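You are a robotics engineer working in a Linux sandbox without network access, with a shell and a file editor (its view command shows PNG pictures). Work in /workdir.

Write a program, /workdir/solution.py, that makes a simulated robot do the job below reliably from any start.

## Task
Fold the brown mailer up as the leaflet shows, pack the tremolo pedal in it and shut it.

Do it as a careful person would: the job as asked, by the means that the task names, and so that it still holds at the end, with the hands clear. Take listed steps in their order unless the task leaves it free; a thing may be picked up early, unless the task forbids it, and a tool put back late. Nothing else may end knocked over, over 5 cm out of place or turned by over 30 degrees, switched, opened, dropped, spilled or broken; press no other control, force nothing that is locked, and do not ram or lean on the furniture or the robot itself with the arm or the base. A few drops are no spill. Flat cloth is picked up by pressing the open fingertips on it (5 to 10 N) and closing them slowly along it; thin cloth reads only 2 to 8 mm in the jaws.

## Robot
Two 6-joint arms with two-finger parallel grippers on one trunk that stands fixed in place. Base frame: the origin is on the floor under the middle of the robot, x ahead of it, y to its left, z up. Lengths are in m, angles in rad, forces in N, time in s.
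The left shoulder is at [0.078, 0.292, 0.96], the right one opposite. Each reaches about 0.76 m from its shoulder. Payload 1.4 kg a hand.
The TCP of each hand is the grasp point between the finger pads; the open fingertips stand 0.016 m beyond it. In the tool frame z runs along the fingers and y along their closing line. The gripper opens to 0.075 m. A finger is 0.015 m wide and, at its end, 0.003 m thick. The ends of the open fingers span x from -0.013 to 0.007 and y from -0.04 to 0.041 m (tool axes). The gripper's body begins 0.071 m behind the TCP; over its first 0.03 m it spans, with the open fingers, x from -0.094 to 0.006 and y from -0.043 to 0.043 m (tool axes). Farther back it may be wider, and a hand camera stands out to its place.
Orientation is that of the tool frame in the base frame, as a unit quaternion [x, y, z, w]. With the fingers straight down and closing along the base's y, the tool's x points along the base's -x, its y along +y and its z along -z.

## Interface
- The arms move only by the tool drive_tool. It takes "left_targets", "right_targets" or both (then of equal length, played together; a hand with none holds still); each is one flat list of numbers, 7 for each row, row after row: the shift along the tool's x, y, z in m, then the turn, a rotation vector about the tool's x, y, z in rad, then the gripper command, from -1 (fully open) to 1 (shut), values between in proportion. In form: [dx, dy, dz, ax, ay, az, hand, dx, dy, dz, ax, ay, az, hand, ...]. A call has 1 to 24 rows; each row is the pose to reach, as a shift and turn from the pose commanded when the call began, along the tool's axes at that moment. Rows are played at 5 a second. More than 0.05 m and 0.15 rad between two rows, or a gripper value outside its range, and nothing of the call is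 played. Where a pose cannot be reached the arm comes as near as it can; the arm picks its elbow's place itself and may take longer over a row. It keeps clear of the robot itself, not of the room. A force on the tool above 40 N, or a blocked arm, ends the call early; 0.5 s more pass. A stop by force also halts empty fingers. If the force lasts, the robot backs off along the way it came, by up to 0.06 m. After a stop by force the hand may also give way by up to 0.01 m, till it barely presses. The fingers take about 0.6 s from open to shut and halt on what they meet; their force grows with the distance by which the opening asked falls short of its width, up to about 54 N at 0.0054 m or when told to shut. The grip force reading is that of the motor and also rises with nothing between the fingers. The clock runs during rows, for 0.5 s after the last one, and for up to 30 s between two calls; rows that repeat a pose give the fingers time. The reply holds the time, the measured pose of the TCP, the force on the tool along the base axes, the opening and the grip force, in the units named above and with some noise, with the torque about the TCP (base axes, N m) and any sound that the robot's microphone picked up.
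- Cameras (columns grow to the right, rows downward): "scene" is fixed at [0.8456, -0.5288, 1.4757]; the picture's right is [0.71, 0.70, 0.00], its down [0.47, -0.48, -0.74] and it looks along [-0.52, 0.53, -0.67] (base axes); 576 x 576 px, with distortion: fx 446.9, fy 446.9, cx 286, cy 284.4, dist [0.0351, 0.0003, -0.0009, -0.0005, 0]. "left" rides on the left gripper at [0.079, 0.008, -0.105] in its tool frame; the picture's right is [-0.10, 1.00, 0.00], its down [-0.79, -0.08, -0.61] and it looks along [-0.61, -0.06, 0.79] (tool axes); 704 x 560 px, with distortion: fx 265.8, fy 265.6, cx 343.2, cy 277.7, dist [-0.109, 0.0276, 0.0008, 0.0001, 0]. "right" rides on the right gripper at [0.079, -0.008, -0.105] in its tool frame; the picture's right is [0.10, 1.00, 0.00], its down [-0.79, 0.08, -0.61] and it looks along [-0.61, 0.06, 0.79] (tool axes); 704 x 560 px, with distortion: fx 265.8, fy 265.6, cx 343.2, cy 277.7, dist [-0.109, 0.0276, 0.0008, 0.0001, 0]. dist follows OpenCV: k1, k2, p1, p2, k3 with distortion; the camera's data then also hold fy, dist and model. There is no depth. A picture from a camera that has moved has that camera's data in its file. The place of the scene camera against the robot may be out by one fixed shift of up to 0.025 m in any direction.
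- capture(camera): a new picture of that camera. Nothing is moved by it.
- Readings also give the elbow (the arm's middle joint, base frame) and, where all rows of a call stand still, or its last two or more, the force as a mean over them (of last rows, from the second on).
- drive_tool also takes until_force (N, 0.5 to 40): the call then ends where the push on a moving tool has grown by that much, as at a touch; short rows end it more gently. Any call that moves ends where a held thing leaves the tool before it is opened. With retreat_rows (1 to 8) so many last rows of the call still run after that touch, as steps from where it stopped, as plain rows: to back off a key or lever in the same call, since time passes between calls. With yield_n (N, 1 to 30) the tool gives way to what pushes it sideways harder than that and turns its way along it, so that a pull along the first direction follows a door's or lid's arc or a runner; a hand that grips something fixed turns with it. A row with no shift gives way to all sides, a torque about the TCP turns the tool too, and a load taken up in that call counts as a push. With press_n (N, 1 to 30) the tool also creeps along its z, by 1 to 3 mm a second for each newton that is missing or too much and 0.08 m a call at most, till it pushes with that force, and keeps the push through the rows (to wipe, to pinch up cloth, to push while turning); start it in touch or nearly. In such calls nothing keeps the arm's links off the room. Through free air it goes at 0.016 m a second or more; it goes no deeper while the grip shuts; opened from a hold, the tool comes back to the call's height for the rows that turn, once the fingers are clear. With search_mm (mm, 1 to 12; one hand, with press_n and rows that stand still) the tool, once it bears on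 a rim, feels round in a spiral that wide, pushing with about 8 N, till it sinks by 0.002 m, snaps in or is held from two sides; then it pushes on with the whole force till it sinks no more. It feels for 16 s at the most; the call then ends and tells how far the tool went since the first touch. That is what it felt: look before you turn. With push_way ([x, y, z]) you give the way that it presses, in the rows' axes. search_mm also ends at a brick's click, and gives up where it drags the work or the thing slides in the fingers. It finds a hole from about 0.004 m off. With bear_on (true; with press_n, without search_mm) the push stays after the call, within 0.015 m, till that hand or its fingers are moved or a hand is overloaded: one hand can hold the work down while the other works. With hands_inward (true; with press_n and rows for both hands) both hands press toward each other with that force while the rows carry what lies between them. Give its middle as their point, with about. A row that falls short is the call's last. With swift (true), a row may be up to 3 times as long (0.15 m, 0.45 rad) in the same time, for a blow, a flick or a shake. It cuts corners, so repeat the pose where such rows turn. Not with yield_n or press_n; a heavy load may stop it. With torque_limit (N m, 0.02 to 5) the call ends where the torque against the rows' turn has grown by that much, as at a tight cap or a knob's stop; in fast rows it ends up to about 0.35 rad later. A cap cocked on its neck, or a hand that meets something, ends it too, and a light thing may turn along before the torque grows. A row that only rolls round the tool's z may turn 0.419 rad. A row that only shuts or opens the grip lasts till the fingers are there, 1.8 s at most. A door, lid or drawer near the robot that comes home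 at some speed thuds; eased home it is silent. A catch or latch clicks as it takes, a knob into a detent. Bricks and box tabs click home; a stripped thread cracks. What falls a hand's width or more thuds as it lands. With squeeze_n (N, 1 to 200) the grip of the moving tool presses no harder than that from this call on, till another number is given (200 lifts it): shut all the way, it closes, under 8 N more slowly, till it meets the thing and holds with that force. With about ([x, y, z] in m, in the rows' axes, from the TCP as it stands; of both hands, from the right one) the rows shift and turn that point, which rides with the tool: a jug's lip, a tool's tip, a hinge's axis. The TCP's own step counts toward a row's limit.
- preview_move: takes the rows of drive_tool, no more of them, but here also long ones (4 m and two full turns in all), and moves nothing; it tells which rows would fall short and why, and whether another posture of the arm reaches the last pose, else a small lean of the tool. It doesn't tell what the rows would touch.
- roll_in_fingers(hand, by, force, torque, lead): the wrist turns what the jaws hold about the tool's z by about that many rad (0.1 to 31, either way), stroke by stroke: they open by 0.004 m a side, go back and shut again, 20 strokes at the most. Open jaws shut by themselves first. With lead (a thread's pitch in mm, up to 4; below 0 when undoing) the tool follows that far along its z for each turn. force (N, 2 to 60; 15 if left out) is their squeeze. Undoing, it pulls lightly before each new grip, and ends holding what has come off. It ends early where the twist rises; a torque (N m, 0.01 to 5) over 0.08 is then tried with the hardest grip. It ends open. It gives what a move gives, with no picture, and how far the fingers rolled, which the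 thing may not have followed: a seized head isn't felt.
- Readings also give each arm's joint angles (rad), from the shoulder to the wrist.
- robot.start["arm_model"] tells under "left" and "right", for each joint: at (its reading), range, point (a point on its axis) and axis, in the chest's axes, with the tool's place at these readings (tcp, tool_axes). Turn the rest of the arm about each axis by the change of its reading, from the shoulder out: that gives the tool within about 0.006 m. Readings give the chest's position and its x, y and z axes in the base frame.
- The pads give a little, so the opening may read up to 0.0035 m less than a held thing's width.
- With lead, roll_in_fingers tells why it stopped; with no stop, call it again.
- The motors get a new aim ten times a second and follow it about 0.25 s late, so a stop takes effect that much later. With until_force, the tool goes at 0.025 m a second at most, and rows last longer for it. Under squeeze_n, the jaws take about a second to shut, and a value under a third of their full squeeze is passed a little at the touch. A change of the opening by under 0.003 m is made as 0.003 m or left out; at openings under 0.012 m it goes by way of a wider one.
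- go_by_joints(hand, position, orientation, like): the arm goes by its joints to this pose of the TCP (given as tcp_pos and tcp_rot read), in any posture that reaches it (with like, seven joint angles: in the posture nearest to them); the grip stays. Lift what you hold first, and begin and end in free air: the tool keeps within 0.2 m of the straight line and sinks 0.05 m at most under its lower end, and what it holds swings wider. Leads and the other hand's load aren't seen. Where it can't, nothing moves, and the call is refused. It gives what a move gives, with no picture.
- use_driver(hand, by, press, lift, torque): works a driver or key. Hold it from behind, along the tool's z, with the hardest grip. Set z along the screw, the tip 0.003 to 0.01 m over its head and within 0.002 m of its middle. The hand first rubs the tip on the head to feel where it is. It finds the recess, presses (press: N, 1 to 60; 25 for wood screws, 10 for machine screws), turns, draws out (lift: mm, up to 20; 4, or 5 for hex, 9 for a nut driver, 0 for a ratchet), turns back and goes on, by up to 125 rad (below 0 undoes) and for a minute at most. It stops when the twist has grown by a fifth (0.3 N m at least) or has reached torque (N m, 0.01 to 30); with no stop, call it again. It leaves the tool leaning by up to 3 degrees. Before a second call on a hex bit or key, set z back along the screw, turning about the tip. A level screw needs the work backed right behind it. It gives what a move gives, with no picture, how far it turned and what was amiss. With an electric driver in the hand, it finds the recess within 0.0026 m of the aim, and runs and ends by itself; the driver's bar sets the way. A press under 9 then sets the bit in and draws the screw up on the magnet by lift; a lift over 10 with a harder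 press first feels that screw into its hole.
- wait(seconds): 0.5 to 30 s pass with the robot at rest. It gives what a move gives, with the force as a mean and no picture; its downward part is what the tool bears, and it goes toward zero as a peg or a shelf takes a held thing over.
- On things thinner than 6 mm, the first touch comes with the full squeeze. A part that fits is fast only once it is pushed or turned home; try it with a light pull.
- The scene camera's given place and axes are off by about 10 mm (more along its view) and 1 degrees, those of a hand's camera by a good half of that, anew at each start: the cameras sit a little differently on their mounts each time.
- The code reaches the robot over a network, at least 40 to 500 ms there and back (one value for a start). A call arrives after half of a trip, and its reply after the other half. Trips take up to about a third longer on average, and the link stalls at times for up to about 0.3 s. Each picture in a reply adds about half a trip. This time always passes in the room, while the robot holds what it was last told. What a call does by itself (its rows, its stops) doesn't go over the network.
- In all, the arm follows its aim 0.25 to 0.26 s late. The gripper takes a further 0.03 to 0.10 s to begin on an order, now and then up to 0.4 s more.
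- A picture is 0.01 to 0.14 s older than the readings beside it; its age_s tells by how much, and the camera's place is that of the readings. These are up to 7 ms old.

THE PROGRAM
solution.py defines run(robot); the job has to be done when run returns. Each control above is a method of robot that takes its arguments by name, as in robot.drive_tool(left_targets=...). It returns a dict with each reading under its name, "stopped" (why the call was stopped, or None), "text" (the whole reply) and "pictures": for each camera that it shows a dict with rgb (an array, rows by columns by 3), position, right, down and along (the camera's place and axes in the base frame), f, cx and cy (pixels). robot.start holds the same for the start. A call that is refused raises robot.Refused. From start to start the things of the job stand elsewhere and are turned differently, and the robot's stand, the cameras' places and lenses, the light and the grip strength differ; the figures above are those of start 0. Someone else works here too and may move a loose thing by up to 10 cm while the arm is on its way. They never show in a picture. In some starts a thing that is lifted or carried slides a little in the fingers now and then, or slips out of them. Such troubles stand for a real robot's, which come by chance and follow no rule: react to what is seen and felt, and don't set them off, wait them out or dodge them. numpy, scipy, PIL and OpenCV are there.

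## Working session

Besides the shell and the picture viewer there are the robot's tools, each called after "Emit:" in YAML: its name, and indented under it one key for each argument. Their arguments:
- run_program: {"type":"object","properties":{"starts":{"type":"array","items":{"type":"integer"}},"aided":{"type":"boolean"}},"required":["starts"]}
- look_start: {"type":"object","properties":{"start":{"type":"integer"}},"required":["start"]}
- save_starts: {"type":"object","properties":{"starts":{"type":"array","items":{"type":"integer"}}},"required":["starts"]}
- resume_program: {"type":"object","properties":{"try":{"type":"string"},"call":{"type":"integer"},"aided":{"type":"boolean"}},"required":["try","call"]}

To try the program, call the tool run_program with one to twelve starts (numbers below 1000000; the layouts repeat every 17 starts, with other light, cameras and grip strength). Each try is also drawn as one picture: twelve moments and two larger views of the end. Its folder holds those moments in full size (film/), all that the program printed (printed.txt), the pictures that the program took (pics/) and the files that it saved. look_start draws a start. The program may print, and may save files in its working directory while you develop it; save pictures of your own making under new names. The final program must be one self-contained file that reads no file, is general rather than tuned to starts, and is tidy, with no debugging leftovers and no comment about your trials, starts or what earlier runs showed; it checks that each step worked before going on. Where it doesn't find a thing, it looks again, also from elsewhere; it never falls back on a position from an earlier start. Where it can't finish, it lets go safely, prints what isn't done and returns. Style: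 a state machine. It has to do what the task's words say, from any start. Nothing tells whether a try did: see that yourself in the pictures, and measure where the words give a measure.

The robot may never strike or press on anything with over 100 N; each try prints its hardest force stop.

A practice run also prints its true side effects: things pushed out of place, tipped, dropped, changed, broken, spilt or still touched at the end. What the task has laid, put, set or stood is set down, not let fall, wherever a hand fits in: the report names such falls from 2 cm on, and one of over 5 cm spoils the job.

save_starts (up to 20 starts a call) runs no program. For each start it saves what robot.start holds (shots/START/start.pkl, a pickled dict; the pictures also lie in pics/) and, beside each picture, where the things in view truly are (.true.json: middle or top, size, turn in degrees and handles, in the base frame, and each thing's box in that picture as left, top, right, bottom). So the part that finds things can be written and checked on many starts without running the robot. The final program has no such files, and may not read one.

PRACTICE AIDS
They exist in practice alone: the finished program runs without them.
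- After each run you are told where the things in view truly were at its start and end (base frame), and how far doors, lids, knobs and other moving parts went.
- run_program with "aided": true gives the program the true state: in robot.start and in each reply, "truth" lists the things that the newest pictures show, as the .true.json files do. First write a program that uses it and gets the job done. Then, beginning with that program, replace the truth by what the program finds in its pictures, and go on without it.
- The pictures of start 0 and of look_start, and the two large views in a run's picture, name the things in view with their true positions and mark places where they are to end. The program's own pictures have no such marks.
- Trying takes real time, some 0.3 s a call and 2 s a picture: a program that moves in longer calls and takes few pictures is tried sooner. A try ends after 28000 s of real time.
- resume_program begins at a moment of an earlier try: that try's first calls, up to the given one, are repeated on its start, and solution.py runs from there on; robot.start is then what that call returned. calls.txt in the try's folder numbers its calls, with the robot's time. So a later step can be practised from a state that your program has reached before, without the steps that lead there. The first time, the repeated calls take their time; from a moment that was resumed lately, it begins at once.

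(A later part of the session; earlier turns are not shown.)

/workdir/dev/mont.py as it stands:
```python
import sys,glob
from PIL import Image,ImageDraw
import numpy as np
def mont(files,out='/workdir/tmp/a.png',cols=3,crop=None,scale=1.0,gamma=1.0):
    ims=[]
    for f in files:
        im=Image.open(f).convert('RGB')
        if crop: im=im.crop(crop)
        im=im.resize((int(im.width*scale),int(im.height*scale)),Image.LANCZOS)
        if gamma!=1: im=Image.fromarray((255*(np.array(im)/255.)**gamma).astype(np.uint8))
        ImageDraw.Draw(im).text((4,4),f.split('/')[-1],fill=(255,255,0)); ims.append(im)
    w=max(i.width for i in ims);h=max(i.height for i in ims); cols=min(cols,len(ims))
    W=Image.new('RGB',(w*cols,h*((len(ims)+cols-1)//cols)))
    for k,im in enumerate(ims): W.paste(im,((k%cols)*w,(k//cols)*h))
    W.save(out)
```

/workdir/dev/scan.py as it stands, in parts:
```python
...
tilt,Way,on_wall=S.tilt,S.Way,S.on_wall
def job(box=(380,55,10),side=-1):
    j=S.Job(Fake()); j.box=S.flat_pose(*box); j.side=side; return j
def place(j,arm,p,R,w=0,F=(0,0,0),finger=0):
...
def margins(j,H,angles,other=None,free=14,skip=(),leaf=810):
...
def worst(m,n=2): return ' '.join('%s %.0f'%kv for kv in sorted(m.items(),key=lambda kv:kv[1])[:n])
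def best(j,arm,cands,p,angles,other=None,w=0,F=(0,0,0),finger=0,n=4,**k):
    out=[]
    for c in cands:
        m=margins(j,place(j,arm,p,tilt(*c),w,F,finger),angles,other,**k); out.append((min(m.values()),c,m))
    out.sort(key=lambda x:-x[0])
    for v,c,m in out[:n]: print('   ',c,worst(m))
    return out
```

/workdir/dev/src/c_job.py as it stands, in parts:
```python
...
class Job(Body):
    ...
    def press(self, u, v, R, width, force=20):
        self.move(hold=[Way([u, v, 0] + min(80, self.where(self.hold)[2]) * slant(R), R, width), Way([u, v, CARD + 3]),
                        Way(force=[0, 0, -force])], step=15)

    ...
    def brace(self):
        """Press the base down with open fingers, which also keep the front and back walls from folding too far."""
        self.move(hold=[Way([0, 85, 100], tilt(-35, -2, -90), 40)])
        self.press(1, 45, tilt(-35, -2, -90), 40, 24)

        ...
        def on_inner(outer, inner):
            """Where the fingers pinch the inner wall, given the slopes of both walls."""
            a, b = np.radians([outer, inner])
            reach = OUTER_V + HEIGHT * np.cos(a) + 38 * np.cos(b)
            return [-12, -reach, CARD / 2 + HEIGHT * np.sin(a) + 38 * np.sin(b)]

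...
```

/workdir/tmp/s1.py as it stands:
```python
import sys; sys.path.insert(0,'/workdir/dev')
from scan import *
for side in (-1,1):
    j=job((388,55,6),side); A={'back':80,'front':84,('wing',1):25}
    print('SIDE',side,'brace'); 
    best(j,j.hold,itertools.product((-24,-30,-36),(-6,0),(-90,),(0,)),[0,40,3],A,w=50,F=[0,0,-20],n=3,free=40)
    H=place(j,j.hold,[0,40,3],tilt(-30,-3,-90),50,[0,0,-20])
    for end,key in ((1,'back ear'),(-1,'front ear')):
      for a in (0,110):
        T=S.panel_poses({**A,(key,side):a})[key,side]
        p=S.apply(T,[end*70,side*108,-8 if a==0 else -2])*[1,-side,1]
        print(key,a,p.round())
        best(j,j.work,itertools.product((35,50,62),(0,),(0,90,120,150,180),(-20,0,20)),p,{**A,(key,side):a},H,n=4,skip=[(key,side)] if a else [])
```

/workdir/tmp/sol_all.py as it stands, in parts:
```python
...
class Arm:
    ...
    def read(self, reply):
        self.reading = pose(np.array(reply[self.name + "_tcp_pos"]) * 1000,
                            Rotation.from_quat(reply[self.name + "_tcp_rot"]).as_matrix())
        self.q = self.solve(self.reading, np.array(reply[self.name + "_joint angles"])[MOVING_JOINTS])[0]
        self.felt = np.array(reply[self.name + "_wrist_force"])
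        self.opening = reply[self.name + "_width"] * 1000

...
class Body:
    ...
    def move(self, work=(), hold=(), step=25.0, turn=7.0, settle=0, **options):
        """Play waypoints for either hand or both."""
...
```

```bash
cd /workdir; cat dev/src/c_job.py; cat dev/harness.py; cat dev/fk.sh dev/v.sh
```

```text
def on_wall(end, angle, v, radius=45.0, off=3.0):
    """A point beside the outer face of the front (end -1) or the back (end 1) wall."""
    a = np.radians(angle)
    return np.array([end * (WALL_U + radius * np.cos(a) + off * np.sin(a)), v,
                     CARD / 2 + radius * np.sin(a) - off * np.cos(a)])


def square_to_wall(end, angle, push, along=0.0):
    """A force that folds that wall, with a part toward its crease."""
    a = np.radians(angle)
    return [-end * (push * np.sin(a) + along * np.cos(a)), 0, push * np.cos(a) - along * np.sin(a)]


def slant(R):
    """The way up and back along the fingers, for each mm of height."""
    return np.r_[R[:2, 2] / max(-R[2, 2], 0.95) * -1, 1]


class Job(Body):
    def __init__(self, robot):
        super().__init__(robot)
        self.angles = {}
        self.target = flat_pose(385, 52, 8)

    def ready(self):
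        self.move(work=[Way([0, -170, 110], tilt(10), 60)], hold=[Way([0, 170, 110], tilt(-10), 60)])

    def press(self, u, v, R, width, force=20):
        self.move(hold=[Way([u, v, 0] + min(80, self.where(self.hold)[2]) * slant(R), R, width), Way([u, v, CARD + 3]),
                        Way(force=[0, 0, -force])], step=15)

    def let_go(self, height=80):
        T = self.to_box(self.hold.row.goal)
        self.move(hold=[Way(force=[0, 0, 0]), Way(T[:3, 3] + height * slant(T[:3, :3]))])

    def get_under(self, place, direction=0, flipped=False, lift=8, push=5.5):
        """Lift a flat flap by friction on its edge, and roll the fingertip's other corner under it."""
        sign = -1 if flipped else 1
        frame = rz(direction) @ np.diag([sign, 1, 1])

        def corner(inward, z, R=None, force=None):
            return Way(np.r_[place, 0] + frame @ [0, inward, z], R if R is None else frame @ R @ np.diag([1, sign, 1]),
                       40, force and frame @ force, finger=-sign, x=-6)

        self.move([corner(-6, 30, tilt(8, 2, turn=8)), corner(-6, 6)])
        self.move([corner(-6, -6)], step=5, settle=1)
        table = self.where(self.work, -sign, -6)[2] + 0.6
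        z = table + lift
        self.move([corner(0, table, force=[0, 2, -6]), *[corner(0, table, force=[0, push, -6])] * 2,
                   corner(0, table, force=[0, push, 0]), corner(0.5, z, force=[0, push, 1]),
                   corner(1, z, tilt(10, -26, turn=8)), corner(1, z, tilt(28, -26), [0, push - 1, 1]),
                   corner(1, z, tilt(48, -25, turn=-3), [0, push - 2, 1])], step=4, turn=6)
        return table

    def lift_wing(self):
        self.side = LEFT
        self.press(85, 10, tilt(-52, 0, 180, 35), 0, 28)
        table = self.get_under([137.5, -116.6], -32)

        def under(angle, force):
            a = np.radians(angle)
            return Way([142, -WING_V - 30 * np.cos(a), 2 + 30 * np.sin(a)], force=force, finger=-1)

        self.move([Way([141, -104, table + 8], tilt(52, -22, turn=-15), force=[0, 2, 0], finger=-1),
                   under(35, [0, 2, 2]), under(58, [0, 2, 1]), Way(), Way(), under(25, [0, 0, 0]),
                   Way([138, -135, 14], finger=-1)], step=6)
        self.let_go(40)

    def raise_back(self):
        self.side = LEFT
        self.press(-20, 42, tilt(-52, 0, 180, 35), 0, 28)

        def under(angle, push=2.8, R=None, v=-56, radius=84, along=0):
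            return Way(on_wall(1, angle, v, radius, 5), R, None, square_to_wall(1, angle, push, along))

        self.move([Way([126, -128, 7], tilt(54, -8, turn=-42), 0), Way([134, -100, 6]), Way([133, -84, 6], tilt(56, -8, turn=-30), force=[0, 0, 1.5]),
                   under(12, 2.5, tilt(62, -5, turn=-18), -78), under(24, 2.8, tilt(70, 0, turn=-8), -70), under(36, 2.8, tilt(68, 4), -60)], step=8)
        self.move([under(48, R=tilt(60, 8)), under(60, R=tilt(54, 12)), under(75), under(90),
                   under(105, R=tilt(54, 5)), under(120, 3.4, tilt(54, -5), radius=72), under(136, 3.8, tilt(54, -12), radius=68, along=2.5)], step=10)
        self.move(hold=[Way([-20, 46, 6], force=[0, 0, 0]), Way([-36, 84, 8]), Way([-36, 84, 3], force=[0, 0, -12])], step=15)
        self.move([under(144, 8, radius=68, along=3), under(153, 12, radius=68, along=4)], step=8)
        self.call("wait", seconds=8)
        self.move([under(135, 2, radius=70), under(115, 1, tilt(54, 5)), under(90, 0, tilt(54, 15)), under(74, 0), Way([85, -150, 100], tilt(45, 0, turn=-20)), Way([10, -190, 130], tilt(10))])
        self.move(hold=[Way(force=[0, 0, 0]), Way([-30, 110, 60]), Way([0, 170, 110], tilt(-10))])

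    def lift_front(self):
        """Tip the blank back by its lid, pinch the front wall as it rises, and fold it up against the table."""
        self.side = RIGHT
        back = self.angles["back"]

        def on_lid(angle):
            return Way(on_wall(1, angle, 15, 180, -4))

        def pinch(angle, shift=0, width=None, force=None, radius=42, spin=40):
            return Way(on_wall(-1, angle, -42, radius, 0) + [shift, 0, 0], ry(angle - 90) @ tilt(spin, 0, 90), width, force)

        self.move(work=[Way([-60, -150, 110], tilt(30, 0, 90)), pinch(50, -9, 36, radius=85)],
                  hold=[Way([-10, 110, 180], tilt(-20, -15, -90), 0), on_lid(back + 12)])
        self.move(hold=[on_lid(back - 21)], step=8, settle=1)
        self.move([pinch(45, -9), pinch(45, -9, 12), Way()], step=8)
        self.move(hold=[on_lid(back + 12), Way([-10, 130, 180])], step=12)
        self.move([pinch(45, -9, 0), Way(), pinch(48, -9, force=[0, 0, -7])], step=8)
        self.move([pinch(angle) for angle in (60, 75, 90, 103)], step=8)
        self.move([pinch(85), pinch(62, force=[0, 0, -1])], step=8)
        self.box = self.target @ pose([-12, 0, 0])
        self.move([pinch(60), pinch(58, force=[0, 0, 0]), pinch(58, width=36), pinch(58, radius=85)], step=8, turn=3)

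    def raise_front(self):
        self.side = RIGHT
        self.move(hold=[Way([0, 70, 100], tilt(-19, -18, -90))])
        self.press(28, 38, tilt(-19, -18, -90), 0, 24)

        def under(angle, push=4.8, R=None, radius=49, along=0):
            return Way(on_wall(-1, angle, -37, radius, 4), R, None, square_to_wall(-1, angle, push, along))

        self.move([Way([-102, -45, 65], tilt(50, 0, 130, -56), 0), under(30, 0)], [Way(R=tilt(-19, -6, -90))], step=10)
        self.move([under(45, 0, tilt(54, 0, 140, -58)), under(60, 3), under(75, R=tilt(60, 0, 145, -54)), under(90),
                   under(105, R=tilt(60, 0, 155, -44)), under(120), under(128, along=2)], step=7)
        self.move(hold=[Way(force=[0, 0, -12])])
        self.move([under(144, 6, tilt(60, 0, 160, -38), along=3), under(153, 10, along=4)], step=4)
        self.call("wait", seconds=8)
        self.move([under(135, 2), under(115, 1), under(90, 0), under(72, 0), Way([-85, -60, 80])])
        self.move(hold=[Way(R=tilt(-15, -17, -90))])
        self.let_go()

    def brace(self):
        """Press the base down with open fingers, which also keep the front and back walls from folding too far."""
        self.move(hold=[Way([0, 85, 100], tilt(-35, -2, -90), 40)])
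        self.press(1, 45, tilt(-35, -2, -90), 40, 24)

    def fold_ear(self, end):
        def round_crease(angle, R=None, radius=30, z=18):
            a = np.radians(angle)
            return Way([end * (WALL_U + 1 - radius * np.sin(a)), -EAR_V - radius * np.cos(a), z], R)

        behind = end * (WALL_U + 28 + 36 / np.tan(np.radians(self.angles["back" if end > 0 else "front"])))
        if end > 0:
            first, last = tilt(55, -6, 0, -8), tilt(58, -8, 0, -18)
            self.move([Way([0, -160, 70], first, 0), Way([behind, -150, 35])])
        else:
            first, last = tilt(38, -22, 90), tilt(38, -4, 90)
            self.move([Way([0, -150, 80], first, 0), Way([behind, -140, 60])])
        self.move([Way([behind, -108, 20]), round_crease(-25), round_crease(5), round_crease(30), round_crease(50, first, 32),
                   round_crease(75, last, 33), round_crease(100, radius=33)], step=8, settle=1)
        self.move([round_crease(70), round_crease(40, None, 50, 30), Way([0, -150, 60])])

    def set_ears(self):
        """Spread both ears nearly flat against their walls, so that they spring back to a right angle."""
        self.move([Way([0, -140, 40], tilt(38, 0, 90), 44), Way([0, -118, 14]), Way([0, -90, 14]), Way([0, -75, 14], width=50),
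                   Way([0, -62, 13], width=60), Way([0, -56, 12], width=68), Way([0, -54, 12], width=75)], step=8, settle=12)
        self.move([Way([0, -62, 14], width=50), Way([0, -85, 14], width=40), Way([0, -120, 20]), Way([0, -150, 60])], step=10)

    def raise_side(self):
        table = self.get_under([-12, -SIDE_END])

        def on_inner(outer, inner):
            """Where the fingers pinch the inner wall, given the slopes of both walls."""
            a, b = np.radians([outer, inner])
            reach = OUTER_V + HEIGHT * np.cos(a) + 38 * np.cos(b)
            return [-12, -reach, CARD / 2 + HEIGHT * np.sin(a) + 38 * np.sin(b)]

        self.move([Way([-12, 16 - SIDE_END, table + 9], force=[0, 1, 0], finger=-1, x=-6)], step=4)
        self.move([Way(on_inner(3, 25), tilt(60, -25), force=[0, 0, 0], finger=-1), Way(width=0, finger=-1), Way(), Way(), Way()], step=8)
        self.move([Way(on_inner(2, 30), tilt(60, -25), force=[0, 7, 0])], step=8)
        self.move([Way(on_inner(2, inner), tilt(90 - inner, -28)) for inner in (45, 65, 85)], step=8)
        self.move([Way(on_inner(2, inner), tilt(90 - inner, -28), force=[0, -9, 0]) for inner in (88, 105, 125)], step=8)
        self.move([Way(on_inner(outer, 112), tilt(-22, -28), force=[0, 0, 0]) for outer in (15, 35, 55, 78)], step=8)
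        self.move([Way(on_inner(42, 98), tilt(-8, -28)), Way(width=30), Way(np.array(on_inner(42, 98)) + [0, -3, 45]), Way([-12, -175, 115], tilt(15, -28))])

    def roll_side(self):
        def outer(v, z, lean, width):
            return Way([-2, v, z], tilt(lean, -28), width, finger=-1)

        def inner(v, z, lean, width):
            return Way([-2, v, z], tilt(lean, -28), width, finger=1)

        self.move([outer(-190, 30, 55, 66), outer(-135, 20, 55, 66), outer(-105, 32, 55, 66), outer(-87, 36, 55, 66)], step=15)
        self.move([inner(-47, 80, 46, 60), inner(-40, 61, 28, 52), inner(-40, 45, 12, 47), inner(-45, 30, 2, 40), inner(-54, 22, 0, 31),
                   inner(-63, 21, 0, 22), inner(-69, 20, 0, 16)], step=8)
        self.move([Way([-2, -80.3, 20], width=0), Way(), Way(), Way()], squeeze_n=12)
        self.move([Way([-2, -80.3, 16], force=[0, 0, -12])], settle=1)
        self.move([Way([-2, -80.3, 12], force=[0, 0, -24])], settle=1)
        self.move([Way(force=[0, 0, -2])])
        self.move([Way(width=26, force=[0, 0, 0]), Way([-20, -80, 75])], squeeze_n=200)

    def square_walls(self):
        self.move([Way([-60, -130, 80], tilt(38, 0, 90), 0), Way([-82, -75, 75]), Way([-78, -62, 42]), Way([-53, -62, 42], force=[1.5, 0, 0]), Way(),
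                   Way([-72, -70, 50], force=[0, 0, 0]), Way([-60, -130, 80])], step=10)
        self.move([Way([20, -160, 105], tilt(30, -8)), Way([105, -150, 105]), Way([100, -104, 105])])
        self.move([Way([50, -104, 105]), Way(), Way([72, -104, 105]), Way([72, -150, 105]), Way([10, -165, 105])], step=10)
"development harness: truth instead of perception, checkpoints, logs"
import sys,glob,pickle,os,types,json
sys.path.insert(0,'/workdir/dev')
import numpy as np
def load():
    m=types.ModuleType('sol'); sys.modules['sol']=m
    src='\n\n'.join(open(f).read() for f in sorted(glob.glob('/workdir/dev/src/*.py')))
    open('/workdir/tmp/sol_all.py','w').write(src)
    exec(compile(src,'/workdir/tmp/sol_all.py','exec'),m.__dict__); return m
S=load()
KEY={'front wall':'front','back wall':'back','lid':'lid','tuck flap':'tuck'}; SH={'front':'F','back':'B','lid':'L','tuck':'T'}
for s,n in ((1,'left'),(-1,'right')):
    for a,k,c in (('front ear','front ear','fe'),('back ear','back ear','be'),('outer wall','outer','o'),('wall top','top','t'),('inner wall','inner','i'),('lid wing','wing','w')):
        KEY[n+' '+a]=(k,s); SH[k,s]=n[0]+c
class Dev(S.Job):
    def setup(s,robot):
        s.log=open('log.txt','w'); s.texts=open('texts.txt','w'); s.trace=[]; s.verbose=True
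    def absorb(s,r):
        if not r.get('truth'): return
        s.seen=set()
        for t in r['truth']:
            if t['name']=='brown mailer': s.tbox=S.flat_pose(t['centre'][0]*1000,t['centre'][1]*1000,t['yaw']+90); s.ttilt=(t['tilt'],t['centre'][2]*1000-741)
            elif t['name']=='tremolo pedal': s.tpedal=t
            elif t['name'][13:] in KEY: s.tang[KEY[t['name'][13:]]]=t['now']; s.seen.add(KEY[t['name'][13:]])
    def call(s,name,**a):
        r=super().call(name,**a); s.ncall+=1; s.absorb(r); s.time=r.get('time',s.time)
        odd=[l for l in r['text'].split('\n') if any(w in l for w in ('sound','heard','short','stopped','click'))]
        print(s.ncall,r['text'],file=s.texts)
        if odd: s.say('   !!',' | '.join(odd)[:260])
        return r
    def say(s,*a): print(*a,file=s.log); s.log.flush()
    def plan(s,arm,ways,step,turn):
        rows=super().plan(arm,ways,step,turn); s.last[arm.name]=(ways[-1],rows); return rows
    fine=0
    def move(s,work=(),hold=(),**k):
        if s.fine==1 and work and not hold and len(work)>1:
            for w in work: ok=s.move1([w],**k)
            return ok
        return s.move1(work,hold,**k)
    def move1(s,work=(),hold=(),**k):
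        s.last={}; a0=dict(s.tang); ok=super().move(work,hold,**k)
        f=sys._getframe(2); o='%d %s:'%(s.ncall,f.f_code.co_name[:10])
        for arm in (s.work,s.hold):
            if arm.name in s.last:
                w=s.last[arm.name][0]; o+=' %s%s F%s w%.0f'%(arm.name[0].upper(),np.round(s.where(arm,w.finger,w.x)).astype(int).tolist(),np.round(s.box_vector(arm.felt)).astype(int).tolist(),arm.opening)
        D=S.inverse(s.box)@s.tbox; e=np.round([D[0,3],D[1,3],S.heading(D),*s.ttilt]).astype(int)
        if np.abs(e).max()>1: o+=' box%s'%e.tolist()
        o+=' '+' '.join('%s%d'%(SH[k],round(v)) for k,v in s.tang.items() if abs(v-s.shown.get(k,0))>(0.9 if s.fine else 2.5))
        s.shown.update({k:v for k,v in s.tang.items() if abs(v-s.shown.get(k,0))>(0.9 if s.fine else 2.5)})
        s.trace.append(dict(call=s.ncall,tag=f.f_code.co_name,rows={n:[(r.commanded,r.width,r.goal) for r in v[1]] for n,v in s.last.items()},now={a.name:(a.q,a.row.width,a.tip()) for a in s.arms.values()},box=s.tbox,a0=a0,a1=dict(s.tang)))
        if s.verbose: s.say(o.replace(', ',','))
        return ok
    def snap(s,*cams):
        for c in cams: s.call('capture',camera=c)
    def checkpoint(s,name):
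        s.call('wait',seconds=0.5)
        s.say('== %s call %d t=%.0f'%(name,s.ncall,s.time),' '.join('%s%d'%(SH[k],round(v)) for k,v in s.tang.items() if abs(v)>2))
        d={k:v for k,v in s.__dict__.items() if k not in('robot','log','trace','texts')}
        pickle.dump(d,open('/workdir/tmp/ck/%s.pkl'%ckname(s.lastreply()),'wb'))
    def lastreply(s): return dict(time=s.time,left_tcp_pos=s.arms[1].reading[:3,3]/1000)
    def finish(s):
        pickle.dump((s.arms,s.trace),open('trace.pkl','wb'))
def ckname(r): return '%.1f_%d_%d'%(r['time'],round(r['left_tcp_pos'][0]*1e4),round(r['left_tcp_pos'][1]*1e4))
def nearest_ck(r):
    want=np.array([float(x) for x in ckname(r).split('_')]); best=None
    for f in sorted(glob.glob('/workdir/tmp/ck/*.pkl'),key=os.path.getmtime,reverse=True):
        d=np.abs(np.array([float(x) for x in os.path.basename(f)[:-4].split('_')])-want)@[20,1,1]
        if best is None or d<best[0]-1e-6: best=(d,f)
    if best[0]>6: print('checkpoint far',best,want)
    return best[1]
class Aided(Dev):
    def locate(s,*a,**k): s.box=s.tbox.copy(); s.angles={**dict(back=79,front=60),**{k:v for k,v in s.tang.items() if not(isinstance(s.robot,object) and type(s.robot).__name__=='Fake')}}
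def make(robot,cls=Aided,cal='004_start15'):
    if robot.start['time']>0:
        j=cls.__new__(cls); j.__dict__.update(pickle.load(open(nearest_ck(robot.start),'rb'))); j.robot=robot
    else:
        j=cls(robot); j.ncall=0; j.tang={}; j.shown={}; j.time=0; j.absorb(robot.start)
        if cal:
            C=pickle.load(open('/workdir/tmp/cal.pkl','rb'))
            for a in j.arms.values():
                x=C[cal,a.name][0]; a.offset=x[:6]; a.sag=x[15:21]; a.stand=S.pose([x[12]*1000,x[13]*1000,0],S.rotation([0,0,x[14]])); a.stay()
            j.locate()
    j.setup(robot); return j
def play(robot,steps,**k):
    j=make(robot,**k)
    try:
        for st in steps:
            name,*args=st if isinstance(st,tuple) else (st,)
            if callable(name): name(j); continue
            getattr(j,name)(*args); j.checkpoint(name+str([a for a in args if np.isscalar(a)] or ''))
    finally: j.finish()
    return j
#!/bin/bash
cd /workdir; python3 dev/clear.py
#!/bin/bash
# v.sh [n pics] [scale] [cols]: log, clearances and montage of the newest run
R=$(ls -d /workdir/runs/*/ | tail -1); N=${1:-2}; S=${2:-0.8}; C=${3:-2}
cat $R/log.txt 2>/dev/null; cd /workdir/dev
[ -n "$CL" ] && python3 clear.py $R
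[ $N -gt 0 ] && [ -d $R/pics ] && python3 -c "
from mont import *
f=sorted(glob.glob('$R/pics/*.png'),key=lambda s:int(s.split('/')[-1].split('_')[0]))[-$N:]
mont(f,scale=$S,cols=$C,gamma=0.8)"; true
```

View /workdir/start0/pics/000_scene.png

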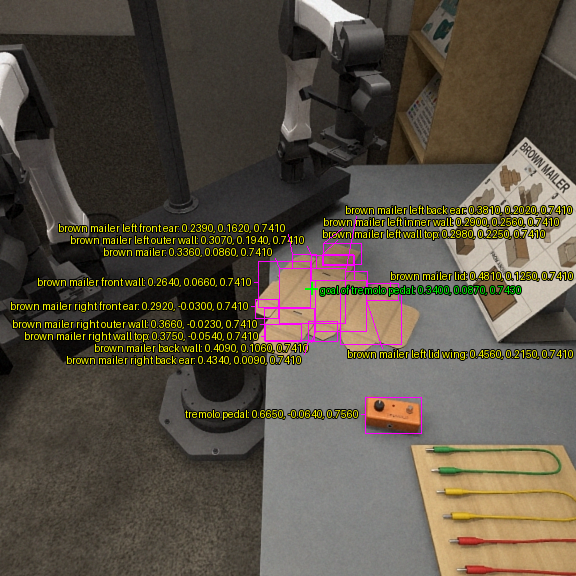

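```bash
cd /workdir; cat dev/clear.py; cat dev/scan.py; cat dev/geo.py; cat /tmp/s1.py; cat solution.py; cat runs/060_start15/log.txt; cat runs/051_start15/log.txt
```

```text
"clearances along a trace: clear.py [run dir] ; or a fake run of solution.py with no argument"
import sys,os; sys.path.insert(0,'/workdir/dev')
from harness import *
import geo,cv2
from scipy.spatial import ConvexHull,cKDTree
from scipy.spatial.transform import Rotation
def surface(V,d=7):
    H=ConvexHull(V); out=[V]
    for t in H.simplices:
        a,b,c=V[t]; n=int(max(np.linalg.norm(b-a),np.linalg.norm(c-a),np.linalg.norm(c-b))/d)+1
        i,j=np.triu_indices(n+1); out.append(a+np.outer(i/n,b-a)+np.outer((n-j)/n,c-a))
    P=np.vstack(out); _,k=np.unique(np.round(P/(d*.6)),axis=0,return_index=True); return np.vstack([V,P[k]])
HC={}
def cloud(arm,tip,w,q):
    q,miss=arm.solve(tip@S.inverse(S.TIP),q); T,P,A=arm.chain(q); wi=int(round(w/2))*2
    if wi not in HC: HC[wi]={n:surface(v,3.5 if n[0]=='f' else 7) for n,v in geo.hand(wi).items()}
    C={n:S.apply(T,v) for n,v in HC[wi].items()}
    c6=S.apply(T,[-44,0,0]); c5=P[4]+A[4]*((c6-P[4])@A[4]); c4=P[3]+A[3]*((c5-P[3])@A[3]); c3=P[2]+A[2]*((c4-P[2])@A[2])
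    for n,a,b,r in (('m6',c6-T[:3,2]*150,c6-T[:3,2]*195,32),('m5',c5-A[4]*20,c5-A[4]*88,30),('m4',c4-A[3]*40,c4+A[3]*40,33),('fore',c4,c3,33)):
        C[n]=np.vstack([geo.cyl(a+(b-a)*t,a+(b-a)*(t+.1),r,16) for t in np.linspace(0,.9,5)]+[[a,b]])
    return C,q,miss
SDF={}
for k,p in S.PANELS.items():
    im=np.ones((900,900),np.uint8); cv2.fillPoly(im,[np.round(p.outline[:,::-1]+400).astype(np.int32)],0); SDF[k]=cv2.distanceTransform(im,cv2.DIST_L2,5)
def bodydist(V):
    e=np.stack([V[:,0]-150,V[:,2]-850,np.abs(V[:,1])-422],1); c=np.stack([np.hypot(V[:,0]-60,np.abs(V[:,1])-300)-78,V[:,2]-859],1)
    return min((np.linalg.norm(np.maximum(x,0),axis=1)+np.minimum(x.max(1),0)).min() for x in (e,c))-5
def check(arms,trace,card=True,skip=()):
    arms={a.name:a for a in arms.values()}; state=None; cmd={}
    for t in trace:
        if state is None: state={n:(v[2],v[1],v[0]) for n,v in t['now'].items()}
        n=max(len(v) for v in t['rows'].values()); worst={}
        def note(k,v,lim):
            if v<lim and v<worst.get(k,1e9): worst[k]=v
        for i in sorted(set(list(range(0,n,2))+[n-1])):
            C={}
            for h in arms:
                if h in t['rows']:
                    r=t['rows'][h][min(i,len(t['rows'][h])-1)]; state[h]=(r[2],r[1],state[h][2]); cmd[h]=r[0]
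                C[h],q,miss=cloud(arms[h],*state[h]); state[h]=(*state[h][:2],q)
                if h not in t['rows']: continue
                m=np.degrees(np.minimum(q-arms[h].limits[:,0],arms[h].limits[:,1]-q)); note('%s j%d'%(h[0],m.argmin()+1),m.min(),8); note(h[0]+' miss',-miss,-1)
                note(h[0]+' elbow',np.degrees(3.05-q[2]),12)
                for p,V in C[h].items():
                    if not(p[0]=='f' and p[-1]=='0'): note('%s.%s table'%(h[0],p),V[:,2].min()-740,8)
                    note('%s.%s leaflet'%(h[0],p),((790+0.8*(V[:,2]-740)-V[:,0]-V[:,1])/1.62).min(),0)
                    if p!='fore': note('%s.%s body'%(h[0],p),bodydist(V),12)
            names={h:np.concatenate([[p]*len(V) for p,V in C[h].items()]) for h in C}; A={h:np.vstack(list(C[h].values())) for h in C}
            d,k=cKDTree(A['left']).query(A['right'],distance_upper_bound=30); j=d.argmin()
            if d[j]<30: note('L.%s R.%s'%(names['left'][k[j]],names['right'][j]),d[j],12)
            K={h:cloud(arms[h],cmd[h]@S.TIP,state[h][1],state[h][2])[0] for h in arms if h in cmd}
            if len(K)==2:
                N={h:np.concatenate([[p]*len(V) for p,V in K[h].items()]) for h in K}; B={h:np.vstack(list(K[h].values())) for h in K}
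                d,k=cKDTree(B['left']).query(B['right'],distance_upper_bound=30); j=d.argmin()
                if d[j]<30: note('cmd L.%s R.%s'%(N['left'][k[j]],N['right'][j]),d[j],15)
            for h in t['rows']:
                for p,V in K[h].items():
                    if p!='fore': note('cmd %s.%s body'%(h[0],p),bodydist(V),8)
                q,miss=arms[h].solve(cmd[h],state[h][2]); m=np.degrees(np.minimum(q-arms[h].limits[:,0],arms[h].limits[:,1]-q)); note('cmd %s j%d'%(h[0],m.argmin()+1),m.min(),4)
            if card and i==n-1:
                PP=S.panel_poses(t['a1'])
                for h in arms:
                    for k,T in PP.items():
                        V=S.apply(S.inverse(t['box']@T),A[h]); ij=np.clip(np.round(V[:,:2]+400).astype(int),0,899)
                        d=np.hypot(SDF[k][ij[:,0],ij[:,1]],np.maximum(np.abs(V[:,2]-1.35)-1.35,0)); j=d.argmin()
                        if not(k=='base' and names[h][j][0]=='f'): note('%s.%s~%s'%(h[0],names[h][j],SH.get(k,k)),d[j],3)
        if worst: print(t['call'],t['tag'][:10],'; '.join('%s %.0f'%kv for kv in worst.items()))
class Fake:
    def __init__(s,i=15):
        s.start=pickle.load(open(f'/workdir/runs/004_start{i}/log.pkl','rb'))[0] if i in(6,8,15) else pickle.load(open(f'/workdir/shots/{i}/start.pkl','rb'))
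        s.r=dict(s.start,text='',stopped=None); s.arms={n:S.Arm(s.start,k) for k,n in S.NAME.items()}
    def put(s,n,T):
        a=s.arms[n]; a.reading=T; a.q=a.solve(T,a.q)[0]
        s.r[n+'_tcp_pos']=T[:3,3]/1000; s.r[n+'_tcp_rot']=Rotation.from_matrix(T[:3,:3]).as_quat(); s.r[n+'_joint angles']=np.insert(a.q,2,0)
    def drive_tool(s,squeeze_n=None,**k):
        for n,a in s.arms.items():
            if n+'_targets' in k:
                R=np.reshape(k[n+'_targets'],(-1,7)); T0=a.reading; P=np.eye(4)
                for r in R:
                    D=S.pose(r[:3]*1000,S.rotation(r[3:6])); E=S.inverse(P)@D; P=D; s.put(n,T0@D)
                    if np.linalg.norm(E[:3,3])>49 or np.linalg.norm(S.rotation_vector(E[:3,:3]))>0.149: print('LONG ROW',n)
                s.r[n+'_width']=(1-R[-1,6])*0.0375
        s.r['time']+=len(R)*.2+.8; return dict(s.r)
    def wait(s,seconds): s.r['time']+=seconds; return dict(s.r)
    def capture(s,camera): return dict(s.r)
if __name__=='__main__':
    if len(sys.argv)>1:
        d=sys.argv[1] if sys.argv[1]!='last' else max(glob.glob('/workdir/runs/*/'),key=os.path.getmtime)
        check(*pickle.load(open(d+'/trace.pkl','rb')))
    else:
        os.chdir('/workdir/tmp'); ns={}; exec(open('/workdir/solution.py').read(),ns); ns['run'](Fake())
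        check(*pickle.load(open('trace.pkl','rb')),card=False)
"margins of candidate hand poses: design aid"
from clear import *
import itertools
tilt,Way,on_wall=S.tilt,S.Way,S.on_wall
def job(box=(380,55,10),side=-1):
    j=S.Job(Fake()); j.box=S.flat_pose(*box); j.side=side; return j
def place(j,arm,p,R,w=0,F=(0,0,0),finger=0):
    goal=j.to_world(S.pose(np.array(p,float)-R@[0,finger*w/2,0],R))
    q=arm.q
    T0=arm.tip(); 
    for t in (.34,.67):
        d=S.rotation_vector(T0[:3,:3].T@goal[:3,:3]); q=arm.solve(S.pose(T0[:3,3]+t*(goal[:3,3]-T0[:3,3]),T0[:3,:3]@S.rotation(t*d)),q)[0]
    C,q,miss=cloud(arm,goal,w,q); H=dict(arm=arm,C=C,q=q,miss=miss,p=S.apply(j.to_world(S.pose(p)),[0,0,0]),K=C,qc=q)
    if np.any(F):
        qc,_=arm.joints_for(goal,q,j.box[:3,:3]@(np.array(F)*[1,-j.side,1])); H['K'],H['qc'],_=cloud(arm,arm.chain(qc)[0]@S.TIP,w,qc)
    H['A']=np.vstack(list(C.values())); H['B']=np.vstack(list(H['K'].values())); H['n']=np.concatenate([[p]*len(V) for p,V in C.items()])
    return H
def margins(j,H,angles,other=None,free=14,skip=(),leaf=810):
    m={}; a=H['arm']
    for q in (H['q'],H['qc']):
        r=np.degrees(np.minimum(q-a.limits[:,0],a.limits[:,1]-q)); k='j%d'%(r.argmin()+1); m[k]=min(m.get(k,99),(r.min()-3)*1.5)
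    m['elbow']=(np.degrees(3.05-H['q'][2])-5)*1.5
    if H['miss']>1: m['miss']=-H['miss']
    far=np.linalg.norm(H['A']-H['p'],axis=1)>free; V=H['A'][far]; n=H['n'][far]
    big=~np.isin(n,('f10','f-10'))
    m['table']=V[big,2].min()-743; m['leaflet']=((leaf+0.8*(V[:,2]-740)-V[:,0]-V[:,1])/1.62).min()
    m['body']=min(bodydist(H[k][H['n']!='fore']) for k in 'AB')
    if other is not None:
        if 'tA' not in other: other['tA']=cKDTree(other['A']); other['tB']=cKDTree(other['B'])
        m['hands']=min(other['tA'].query(H['A'],distance_upper_bound=40)[0].min(),40)-5; m['cmdhands']=min(other['tB'].query(H['B'],distance_upper_bound=40)[0].min(),40)-5
    near=np.linalg.norm(V-j.box[:3,3],axis=1)<260; V=V[near]; n=n[near]; big=big[near]
    for ang in angles if isinstance(angles,list) else [angles]:
      for k,T in S.panel_poses(ang).items():
        if k in skip: continue
        W=S.apply(S.inverse(j.box@T),V); ij=np.clip(np.round(W[:,:2]+400).astype(int),0,899)
        d=np.hypot(SDF[k][ij[:,0],ij[:,1]],np.maximum(np.abs(W[:,2]-1.35)-1.35,0))*np.where(big,1,4); i=d.argmin(); key=n[i]+'~'+SH.get(k,k); m[key]=min(m.get(key,99),d[i]-2)
    return m
def worst(m,n=2): return ' '.join('%s %.0f'%kv for kv in sorted(m.items(),key=lambda kv:kv[1])[:n])
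def best(j,arm,cands,p,angles,other=None,w=0,F=(0,0,0),finger=0,n=4,**k):
    out=[]
    for c in cands:
        m=margins(j,place(j,arm,p,tilt(*c),w,F,finger),angles,other,**k); out.append((min(m.values()),c,m))
    out.sort(key=lambda x:-x[0])
    for v,c,m in out[:n]: print('   ',c,worst(m))
    return out
"offline collision model (mm)"
from util import *
from lib0 import Kin,inv,pose,joints,read_pose
from scipy.spatial import ConvexHull
def th(z): return np.interp(-z,[-16,0,10,30,55],[2.5,5,7,14,23])
def cyl(a,b,r,n=10):
    a,b=np.array(a,float),np.array(b,float); d=(b-a)/np.linalg.norm(b-a); e=np.cross(d,[.3,.5,.8]); e/=np.linalg.norm(e); f=np.cross(d,e)
    t=np.arange(n)*2*np.pi/n; c=r*(np.cos(t)[:,None]*e+np.sin(t)[:,None]*f); return np.vstack([a+c,b+c])
def hand(w):
    "convex pieces in the tool frame"
    P={}
    for s in (1,-1):
        for k,poly in enumerate(([(6.5,16),(-5,16),(-20,0),(-40,-20),(10,-20)],[(-40,-20),(10,-20),(15,-55),(-90,-55),(-90,-46),(-60,-36)])):
            P['f%d%d'%(s,k)]=np.array([(x,s*(w/2+t*th(z)),z) for x,z in poly for t in (0,1)])
    y=max(43,w/2+25); P['plate']=np.array([(x,b*y,z) for x in (-94,6) for b in (1,-1) for z in (-55,-85)])
    P['cyl']=cyl((-44,0,-85),(-44,0,-150),30); P['stalk']=cyl((-15,0,-135),(80,0,-118),9); P['cam']=cyl((79,0,-105),(95,0,-126),20)
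    return P
def arm(k,q,w):
    T,Pj,A=k.fk(q,True); Pj=Pj*1000
    P={n:v@T[:3,:3].T+T[:3,3]*1000 for n,v in hand(w).items()}
    z=T[:3,2]; c6=T[:3,3]*1000+T[:3,:3]@[-44,0,0]
    c5=Pj[4]+A[4]*((c6-Pj[4])@A[4]); c4=Pj[3]+A[3]*((c5-Pj[3])@A[3]); d=(c5-c4)/np.linalg.norm(c5-c4)
    P['m6']=cyl(c6-z*150,c5-z*5,32); P['m5']=cyl(c5-A[4]*20,c5-A[4]*88,30)
    P['m4']=cyl(c4-A[3]*40,c4+A[3]*40,32); c3=Pj[2]+A[2]*((c4-Pj[2])@A[2]); P['fore']=cyl(c4,c3,33)
    return P,(c3,c4,c5,c6)
if __name__=='__main__':
    ims=[]
    for i,h in ((15,'right'),(1,'left'),(2,'right')):
        s,_=load_start(i); k=Kin(s['arm_model'][h]); q=joints(s,h); P,C=arm(k,q,75); p=s['pictures']['scene']
        T,Pj,A=k.fk(q,True)
        if i==15: print(np.round((Pj-T[:3,3])@T[:3,:3]*1000),np.round(A@T[:3,:3],2),k.rng,np.round((np.array(C)-T[:3,3]*1000)@T[:3,:3]))
        im=cv2.resize((255*(p['rgb']/255.)**0.6).astype(np.uint8),None,fx=1.2,fy=1.2)
        for n,v in P.items():
            x=proj(p,cam_T(p),v/1000)*1.2; cv2.polylines(im,[cv2.convexHull(x.astype(np.int32))],True,(255,0,0))
        ims.append(im)
    Image.fromarray(np.hstack(ims)).save('../tmp/a.png')
import sys; sys.path.insert(0,'/workdir/dev')
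from scan import *
ang={'front':88,'back':75,('wing',1):25,('front ear',1):-15,('back ear',1):-15,('front ear',-1):90,('back ear',-1):90}
def on_inner(outer, inner):
    a, b = np.radians([outer, inner]); reach = 83.3 + 58 * np.cos(a) + 38 * np.cos(b)
    return [-12, -reach, 1.35 + 58 * np.sin(a) + 38 * np.sin(b)]
boxes=((385,52,2),(385,52,14))
def search(ang,wf,cands,ps,w):
  W={b:wf(job(b,-1)) for b in boxes}; out=[]
  for c in cands:
    for p in ps:
      m={}
      for box in boxes:
        j=job(box,-1); H=place(j,j.hold,(*p,2.7),tilt(*c),w,(0,0,-24))
        for k,v in margins(j,H,ang,skip=['base']).items(): m[k]=min(m.get(k,99),v+(5 if 'f' in k.split('~')[-1].lower() else 0))
        if min(m.values())<0: break
        tA=cKDTree(H['A']); tB=cKDTree(H['B'])
        for i,x in enumerate(W[box]): m['w%d'%i]=min(m.get('w%d'%i,99),min(tA.query(x['A'],distance_upper_bound=40)[0].min(),tB.query(x['B'],distance_upper_bound=40)[0].min(),40)-5)
      out.append((min(m.values()),c,p,worst(m,5)))
  for o in sorted(out,reverse=True)[:5]: print(o[1:])
search(ang,lambda j:[place(j,j.work,on_inner(2,125),tilt(-35,-28),2,(0,7,0)),place(j,j.work,on_inner(70,105),tilt(-15,-28),2)],list(itertools.product((-36,-41),(-2,2),(-90,),(-6,0,6))),((2,55),(2,64),(6,60)),36)
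ang['back']=91
search(ang,lambda j:[place(j,j.work,(-3,-40,45),tilt(12,-33),47,finger=1),place(j,j.work,(-3,-80,20),tilt(0,-33),9)],list(itertools.product((-20,-26,-32),(-8,-12,-16),(-90,),(0,8))),((2,45),(2,55),(6,60)),0)
import sys; sys.path.insert(0,'/workdir/dev')
from harness import *
Way=S.Way; tilt=S.tilt; on_wall=S.on_wall; square_to_wall=S.square_to_wall
def fine(j): j.fine=1
def mid(j): j.fine=2
def coarse(j): j.fine=0
def pic(j): j.snap('scene')
def ang(j): j.say('      ',' '.join('%s%.1f'%(SH[k],j.tang[k]) for k in (('outer',-1),('top',-1),('inner',-1),'front','back')))
def seat(self):
    self.move([Way([0, -79, 80], tilt(10, 0, 90), 0), Way([0, -79, 63])]); ang(self)
    for f in (3,6,9,12,16,20):
        self.move([Way(force=[0, 0, -f])],settle=1); ang(self)
    self.move([Way([0, -79, 80], force=[0, 0, 0])], step=10); ang(self)
def run(robot):
    play(robot,['locate',ang,fine,seat])
34 raise_fron: L[-2,70,100] F[-1,1,0] w0 
35 press: L[19,43,-1] F[-2,1,24] w0 
36 raise_fron: R[-92,-40,22] F[-1,-1,0] w0 L[21,43,0] F[-1,0,23] w0 
37 raise_fron: R[-20,-40,40] F[-1,0,3] w0 F128
38 raise_fron: L[24,40,3] F[-1,0,10] w0 
39 raise_fron: R[-8,-40,24] F[-6,-4,14] w0 box[5,-1,2,0,0] lfe-26 F147 rfe-26
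41 raise_fron: R[-85,-58,82] F[1,0,-2] w0 box[5,0,2,0,0] lfe-15 F88 rfe-15
42 raise_fron: L[25,40,4] F[0,1,14] w0 box[5,0,2,0,0] 
43 let_go: L[4,59,86] F[1,0,-1] w0 box[5,0,2,0,0] 
== raise_front call 44 t=135 lfe-15 F88 rfe-15 lbe-15 B76 rbe-15 lw25
== locate call 45 t=136 lfe-15 F88 rfe-15 lbe-15 B76 rbe-15 lw25
46 brace: L[2,85,102] F[-1,-1,0] w40 
47 press: L[-7,52,0] F[1,2,26] w40 
== brace call 48 t=142 lfe-15 F88 rfe-15 lbe-15 B76 rbe-15 lw25
49 fold_ear: R[-75,-140,60] F[2,0,-1] w0 
50 fold_ear: R[-20,-79,16] F[-2,-3,0] w0 F91 rfe110
51 fold_ear: R[0,-150,59] F[0,-1,-1] w0 F88 rfe55
== fold_ear[-1] call 52 t=153 lfe-15 F88 rfe55 lbe-15 B76 rbe-15 lw25
53 fold_ear: R[83,-153,36] F[-2,1,1] w0 
54 fold_ear: R[14,-75,16] F[1,-1,0] w0 B81 rbe102
55 fold_ear: R[0,-152,58] F[-1,0,0] w0 rbe50
== fold_ear[1] call 56 t=165 lfe-15 F88 rfe55 lbe-15 B81 rbe50 lw25
58 set_ears: R[-1,-61,10] F[-1,-2,1] w75 F74 rfe159 B72 rbe158
59 set_ears: R[-1,-151,57] F[0,0,-1] w40 rfe89 rbe88
== set_ears call 60 t=179 lfe-15 F74 rfe89 lbe-15 B73 rbe88 lw25
62 square_wal: R[-60,-130,78] F[1,0,0] w0 F88
63 square_wal: R[98,-104,104] F[1,-2,0] w0 
64 square_wal: R[9,-166,103] F[3,0,0] w0 B82 rw7
== square_walls call 65 t=198 lfe-15 F88 rfe89 lbe-15 B82 rbe88 lw25 rw7
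== locate call 66 t=199 lfe-15 F88 rfe89 lbe-15 B82 rbe88 lw25 rw7
67 get_under: R[-12,-211,7] F[0,0,1] w40 
68 get_under: R[-13,-210,-3] F[0,-1,6] w40 
69 get_under: R[-15,-198,9] F[0,0,1] w40 ro5
70 raise_side: R[-15,-189,6] F[0,0,0] w40 ri3 rt3
71 raise_side: R[-12,-174,23] F[1,3,0] w2 ri11 rt10 ro8
72 raise_side: R[-14,-170,25] F[1,-5,0] w2 
73 raise_side: R[-13,-141,43] F[-1,-6,1] w2 ri8 rt69
74 raise_side: R[-13,-129,36] F[-4,2,0] w2 ri54 rt66
75 raise_side: R[-12,-81,91] F[-2,-2,-4] w2 ri13 rt20 ro79
76 raise_side: R[-12,-176,113] F[1,1,0] w30 ri21 rt31 ro36
== raise_side call 77 t=226 lfe-15 F88 rfe89 ri21 rt31 ro36 lbe-15 B82 rbe88 lw25 rw7
== locate call 78 t=226 lfe-15 F88 rfe89 ri21 rt31 ro36 lbe-15 B82 rbe88 lw25 rw7
79 roll_side: R[-2,-191,30] F[0,0,0] w66 L-1
80 roll_side: R[-3,-135,21] F[1,-1,1] w66 ri31 rt48 ro56
81 roll_side: R[-4,-106,30] F[0,0,0] w66 ro70
82 roll_side: R[-4,-89,33] F[-1,-2,-1] w66 ri30 rt42 ro80
83 roll_side: R[-2,-48,80] F[0,-1,0] w60 ri31 rt47 ro82
84 roll_side: R[-1,-40,62] F[0,-1,0] w52 ri37 rt58 ro90 rbe90
85 roll_side: R[0,-38,47] F[-2,0,2] w46 ri46 rt68
86 roll_side: R[2,-43,32] F[-1,0,2] w39 rfe90 ri48 rt85
87 roll_side: R[2,-52,24] F[0,1,2] w30 ri62 rt89
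88 roll_side: R[3,-63,23] F[-1,-1,5] w21 ri74
89 roll_side: R[2,-67,23] F[-2,-1,8] w17 rfe91 ri88 rt79
90 roll_side: R[3,-76,23] F[0,1,7] w17 rfe89 ri89
91 roll_side: R[3,-76,23] F[-1,1,7] w16 ri90
92 roll_side: R[3,-77,23] F[0,1,7] w16 
93 roll_side: R[3,-77,23] F[0,1,7] w16 
94 roll_side: R[0,-78,16] F[1,0,12] w16 ri95 rt76 ro89
95 roll_side: R[-10,-79,0] F[4,1,12] w13 ri106 rt70
96 roll_side: R[-7,-79,6] F[2,2,-6] w9 ri109 rt71
97 roll_side: R[-3,-80,10] F[1,1,-2] w26 rt70
98 roll_side: R[-19,-80,73] F[0,-1,-1] w26 
== roll_side call 99 t=253 lfe-15 F88 rfe89 ri109 rt70 ro90 lbe-15 B82 rbe89 lw25 rw7
== locate call 120 t=218 lfe-7 F75 rfe69 ri22 rt31 ro37 B65 rbe60 lw24
121 roll_side: R[-2,-89,34] F[0,-2,0] w66 F72 rfe86 ri29 rt41 ro81 B64 rbe84
122 roll_side: R[2,-68,25] F[0,-1,9] w17 rfe91 ri90 rt77 ro91 rbe90
123 roll_side: R[1,-80,22] F[-1,0,1] w9 rfe89 ri107 rt73 rbe89
124 roll_side: R[0,-81,19] F[-3,-1,23] w9 
   !! heard: click
125 roll_side: R[-6,-85,11] F[-4,0,31] w9 ri100 rt81
126 roll_side: R[2,-80,19] F[-4,0,19] w9 
127 roll_side: R[-20,-81,73] F[0,0,-1] w26 ro89
== roll_side call 128 t=235 lfe-7 F72 rfe89 ri99 rt80 ro89 B64 rbe89 lw24
130 seat_tab: R[0,-82,78] F[0,0,0] w0 
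== seat_tab call 131 t=242 lfe-7 F72 rfe89 ri99 rt80 ro89 B64 rbe89 lw24
133 square_wal: R[-21,-111,94] F[2,0,0] w0 
134 square_wal: R[-84,-75,75] F[2,0,0] w0 
135 square_wal: R[-79,-63,43] F[0,-1,0] w0 
136 square_wal: R[-67,-63,43] F[-6,-1,4] w0 F74
137 square_wal: R[-67,-63,43] F[-6,-1,6] w0 
138 square_wal: R[-74,-71,50] F[1,-1,-1] w0 
139 square_wal: R[-60,-130,79] F[1,0,-1] w0 
140 square_wal: R[20,-142,61] F[-1,1,0] w0 
141 square_wal: R[86,-122,34] F[-1,0,1] w0 
142 square_wal: R[81,-75,30] F[3,0,-1] w0 
143 square_wal: R[60,-75,29] F[6,0,0] w0 B73
144 square_wal: R[60,-75,29] F[6,-2,-1] w0 
145 square_wal: R[70,-76,31] F[-2,1,1] w0 
146 square_wal: R[69,-126,36] F[-2,1,-1] w0 
147 square_wal: R[0,-141,80] F[2,0,0] w0 
== square_walls call 148 t=269 lfe-7 F74 rfe89 ri99 rt80 ro89 B73 rbe89 lw24
```

```bash
cd /workdir; python3 - <<'E'
s=open('dev/src/c_job.py').read()
a=s.index('    def brace(self)'); b=s.index('    def fold_ear')
s=s[:a]+'''    def brace(self):
        """Press the base down with open fingers, which also keep the front and back walls from folding too far."""
        self.move(hold=[Way([0, 90, 100], tilt(-36, -2, -90, 3), 36)])
        self.press(2, 55, tilt(-36, -2, -90, 3), 36, 24)

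    def brace_narrow(self):
        self.move(hold=[Way(force=[0, 0, 0]), Way([0, 55, 14]), Way([0, 55, 14], tilt(-20, -15, -90), 0)])
        self.press(0, 55, tilt(-20, -15, -90), 0, 16)

'''+s[b:]
a=s.index('        self.move([Way(on_inner(2, inner), tilt(90 - inner, -28)) for inner in (45, 65, 85)]')
s=s[:a]+'''        self.move([Way(on_inner(2, inner), tilt(90 - inner, -28)) for inner in (45, 65, 85, 105, 125)], step=8, settle=5)
        self.move([Way(force=[0, -9, 0])], settle=3)
        self.move([Way(on_inner(outer, inner), tilt(90 - inner, -28), force=[0, 0, 0]) for outer, inner in ((15, 118), (35, 112), (55, 108), (70, 105))], step=8)
        self.move([Way(on_inner(38, 120), tilt(-25, -28)), Way(width=30), Way(np.array(on_inner(38, 120)) + [0, 12, 45]), Way([-12, -150, 135], tilt(15, -28))])

    def roll_side(self):
        def outer(v, z, lean, width):
            return Way([-3, v, z], tilt(lean, -33), width, finger=-1)

        def inner(v, z, lean, width):
            return Way([-3, v, z], tilt(lean, -33), width, finger=1)

        self.move([outer(-190, 30, 55, 66), outer(-135, 20, 55, 66), outer(-105, 32, 55, 66), outer(-87, 36, 55, 66)], step=15)
        self.move([inner(-47, 80, 46, 60), inner(-40, 61, 28, 52), inner(-40, 45, 12, 47), inner(-45, 30, 2, 40), inner(-54, 24, 0, 31),
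                   inner(-63, 27, 0, 22), inner(-69, 31, 0, 16)], step=8)
        self.move([Way([-3, -80.3, 32], width=0), Way(), Way(), Way()], squeeze_n=25)
        self.move([Way(), Way(), Way()], squeeze_n=4)
        self.move([Way([-3, -80.3, 27], force=[0, 0, -8])], settle=1)
        self.move([Way([-3, -80.3, 22], force=[0, 0, -12])], settle=1)
        self.move([Way(force=[0, 0, -2])])
        self.move([Way(width=26, force=[0, 0, 0]), Way([-20, -80, 75])], squeeze_n=200)

    def square_front(self):
        self.move([Way([-60, -130, 80], tilt(38, 0, 90), 0), Way([-82, -75, 75]), Way([-78, -62, 42]), Way([-53, -62, 42], force=[1.5, 0, 0]), Way(),
                   Way([-72, -70, 50], force=[0, 0, 0]), Way([-60, -130, 80])], step=10)

    def square_back(self):
        self.move([Way([20, -170, 190], tilt(55, -10), 0), Way([125, -150, 200]), Way([125, -45, 200])])
        self.move([Way([36, -45, 200]), Way(), Way(), Way([80, -45, 200]), Way([80, -150, 200]), Way([0, -175, 150], tilt(30, -20))], step=10)
'''
open('dev/src/c_job.py','w').write(s)
E
cat > /tmp/s2.py <<'E'
import sys; sys.path.insert(0,'/workdir/dev')
from scan import *
ang={'front':88,'back':93,('wing',1):25,('front ear',1):-15,('back ear',1):-15,('front ear',-1):90,('back ear',-1):90,('outer',-1):36,('top',-1):60,('inner',-1):45}
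for box in ((385,52,2),(385,52,14)):
    j=job(box,-1); H=place(j,j.hold,(0,55,2.7),tilt(-20,-15,-90),0,(0,0,-16)); print(worst(margins(j,H,ang,skip=['base']),4))
    for p,B in (((38,-45,200),93),((115,-45,190),72)):
        print(p); best(j,j.work,list(itertools.product((30,45,60,75),(-15,-5,5,15),(0,45,90),(0,-20))),p,{**ang,'back':B},H,n=4)
E
python3 /tmp/s2.py
```

```text
plate~F -1 plate~lfe -1 plate~lw 8 plate~L 14
(38, -45, 200)
    (30, -15, 90, -20) f-11~T 29 hands 35
    (30, -15, 0, -20) f-11~T 29 hands 35
    (30, -5, 90, 0) f11~T 28 hands 35
    (30, -15, 45, -20) f-10~T 28 hands 35
(115, -45, 190)
    (30, -5, 0, -20) f-10~T 25 hands 35
    (30, -15, 45, 0) f-10~T 24 hands 35
    (30, -5, 45, -20) f-10~T 23 hands 35
    (30, -5, 90, 0) f10~T 23 j4 24
plate~F -1 plate~lfe -1 plate~lw 8 plate~L 14
(38, -45, 200)
    (30, -15, 90, -20) f-11~T 29 hands 35
    (30, -15, 0, -20) f-11~T 29 hands 35
    (30, -5, 90, 0) f11~T 28 j4 31
    (30, -15, 45, -20) f-10~T 28 hands 35
(115, -45, 190)
    (30, -15, 0, -20) f-10~T 22 hands 35
    (30, -5, 90, -20) f10~T 21 j4 23
    (30, -15, 90, -20) f10~T 19 hands 35
    (30, -15, 45, -20) f-10~T 19 hands 35
```

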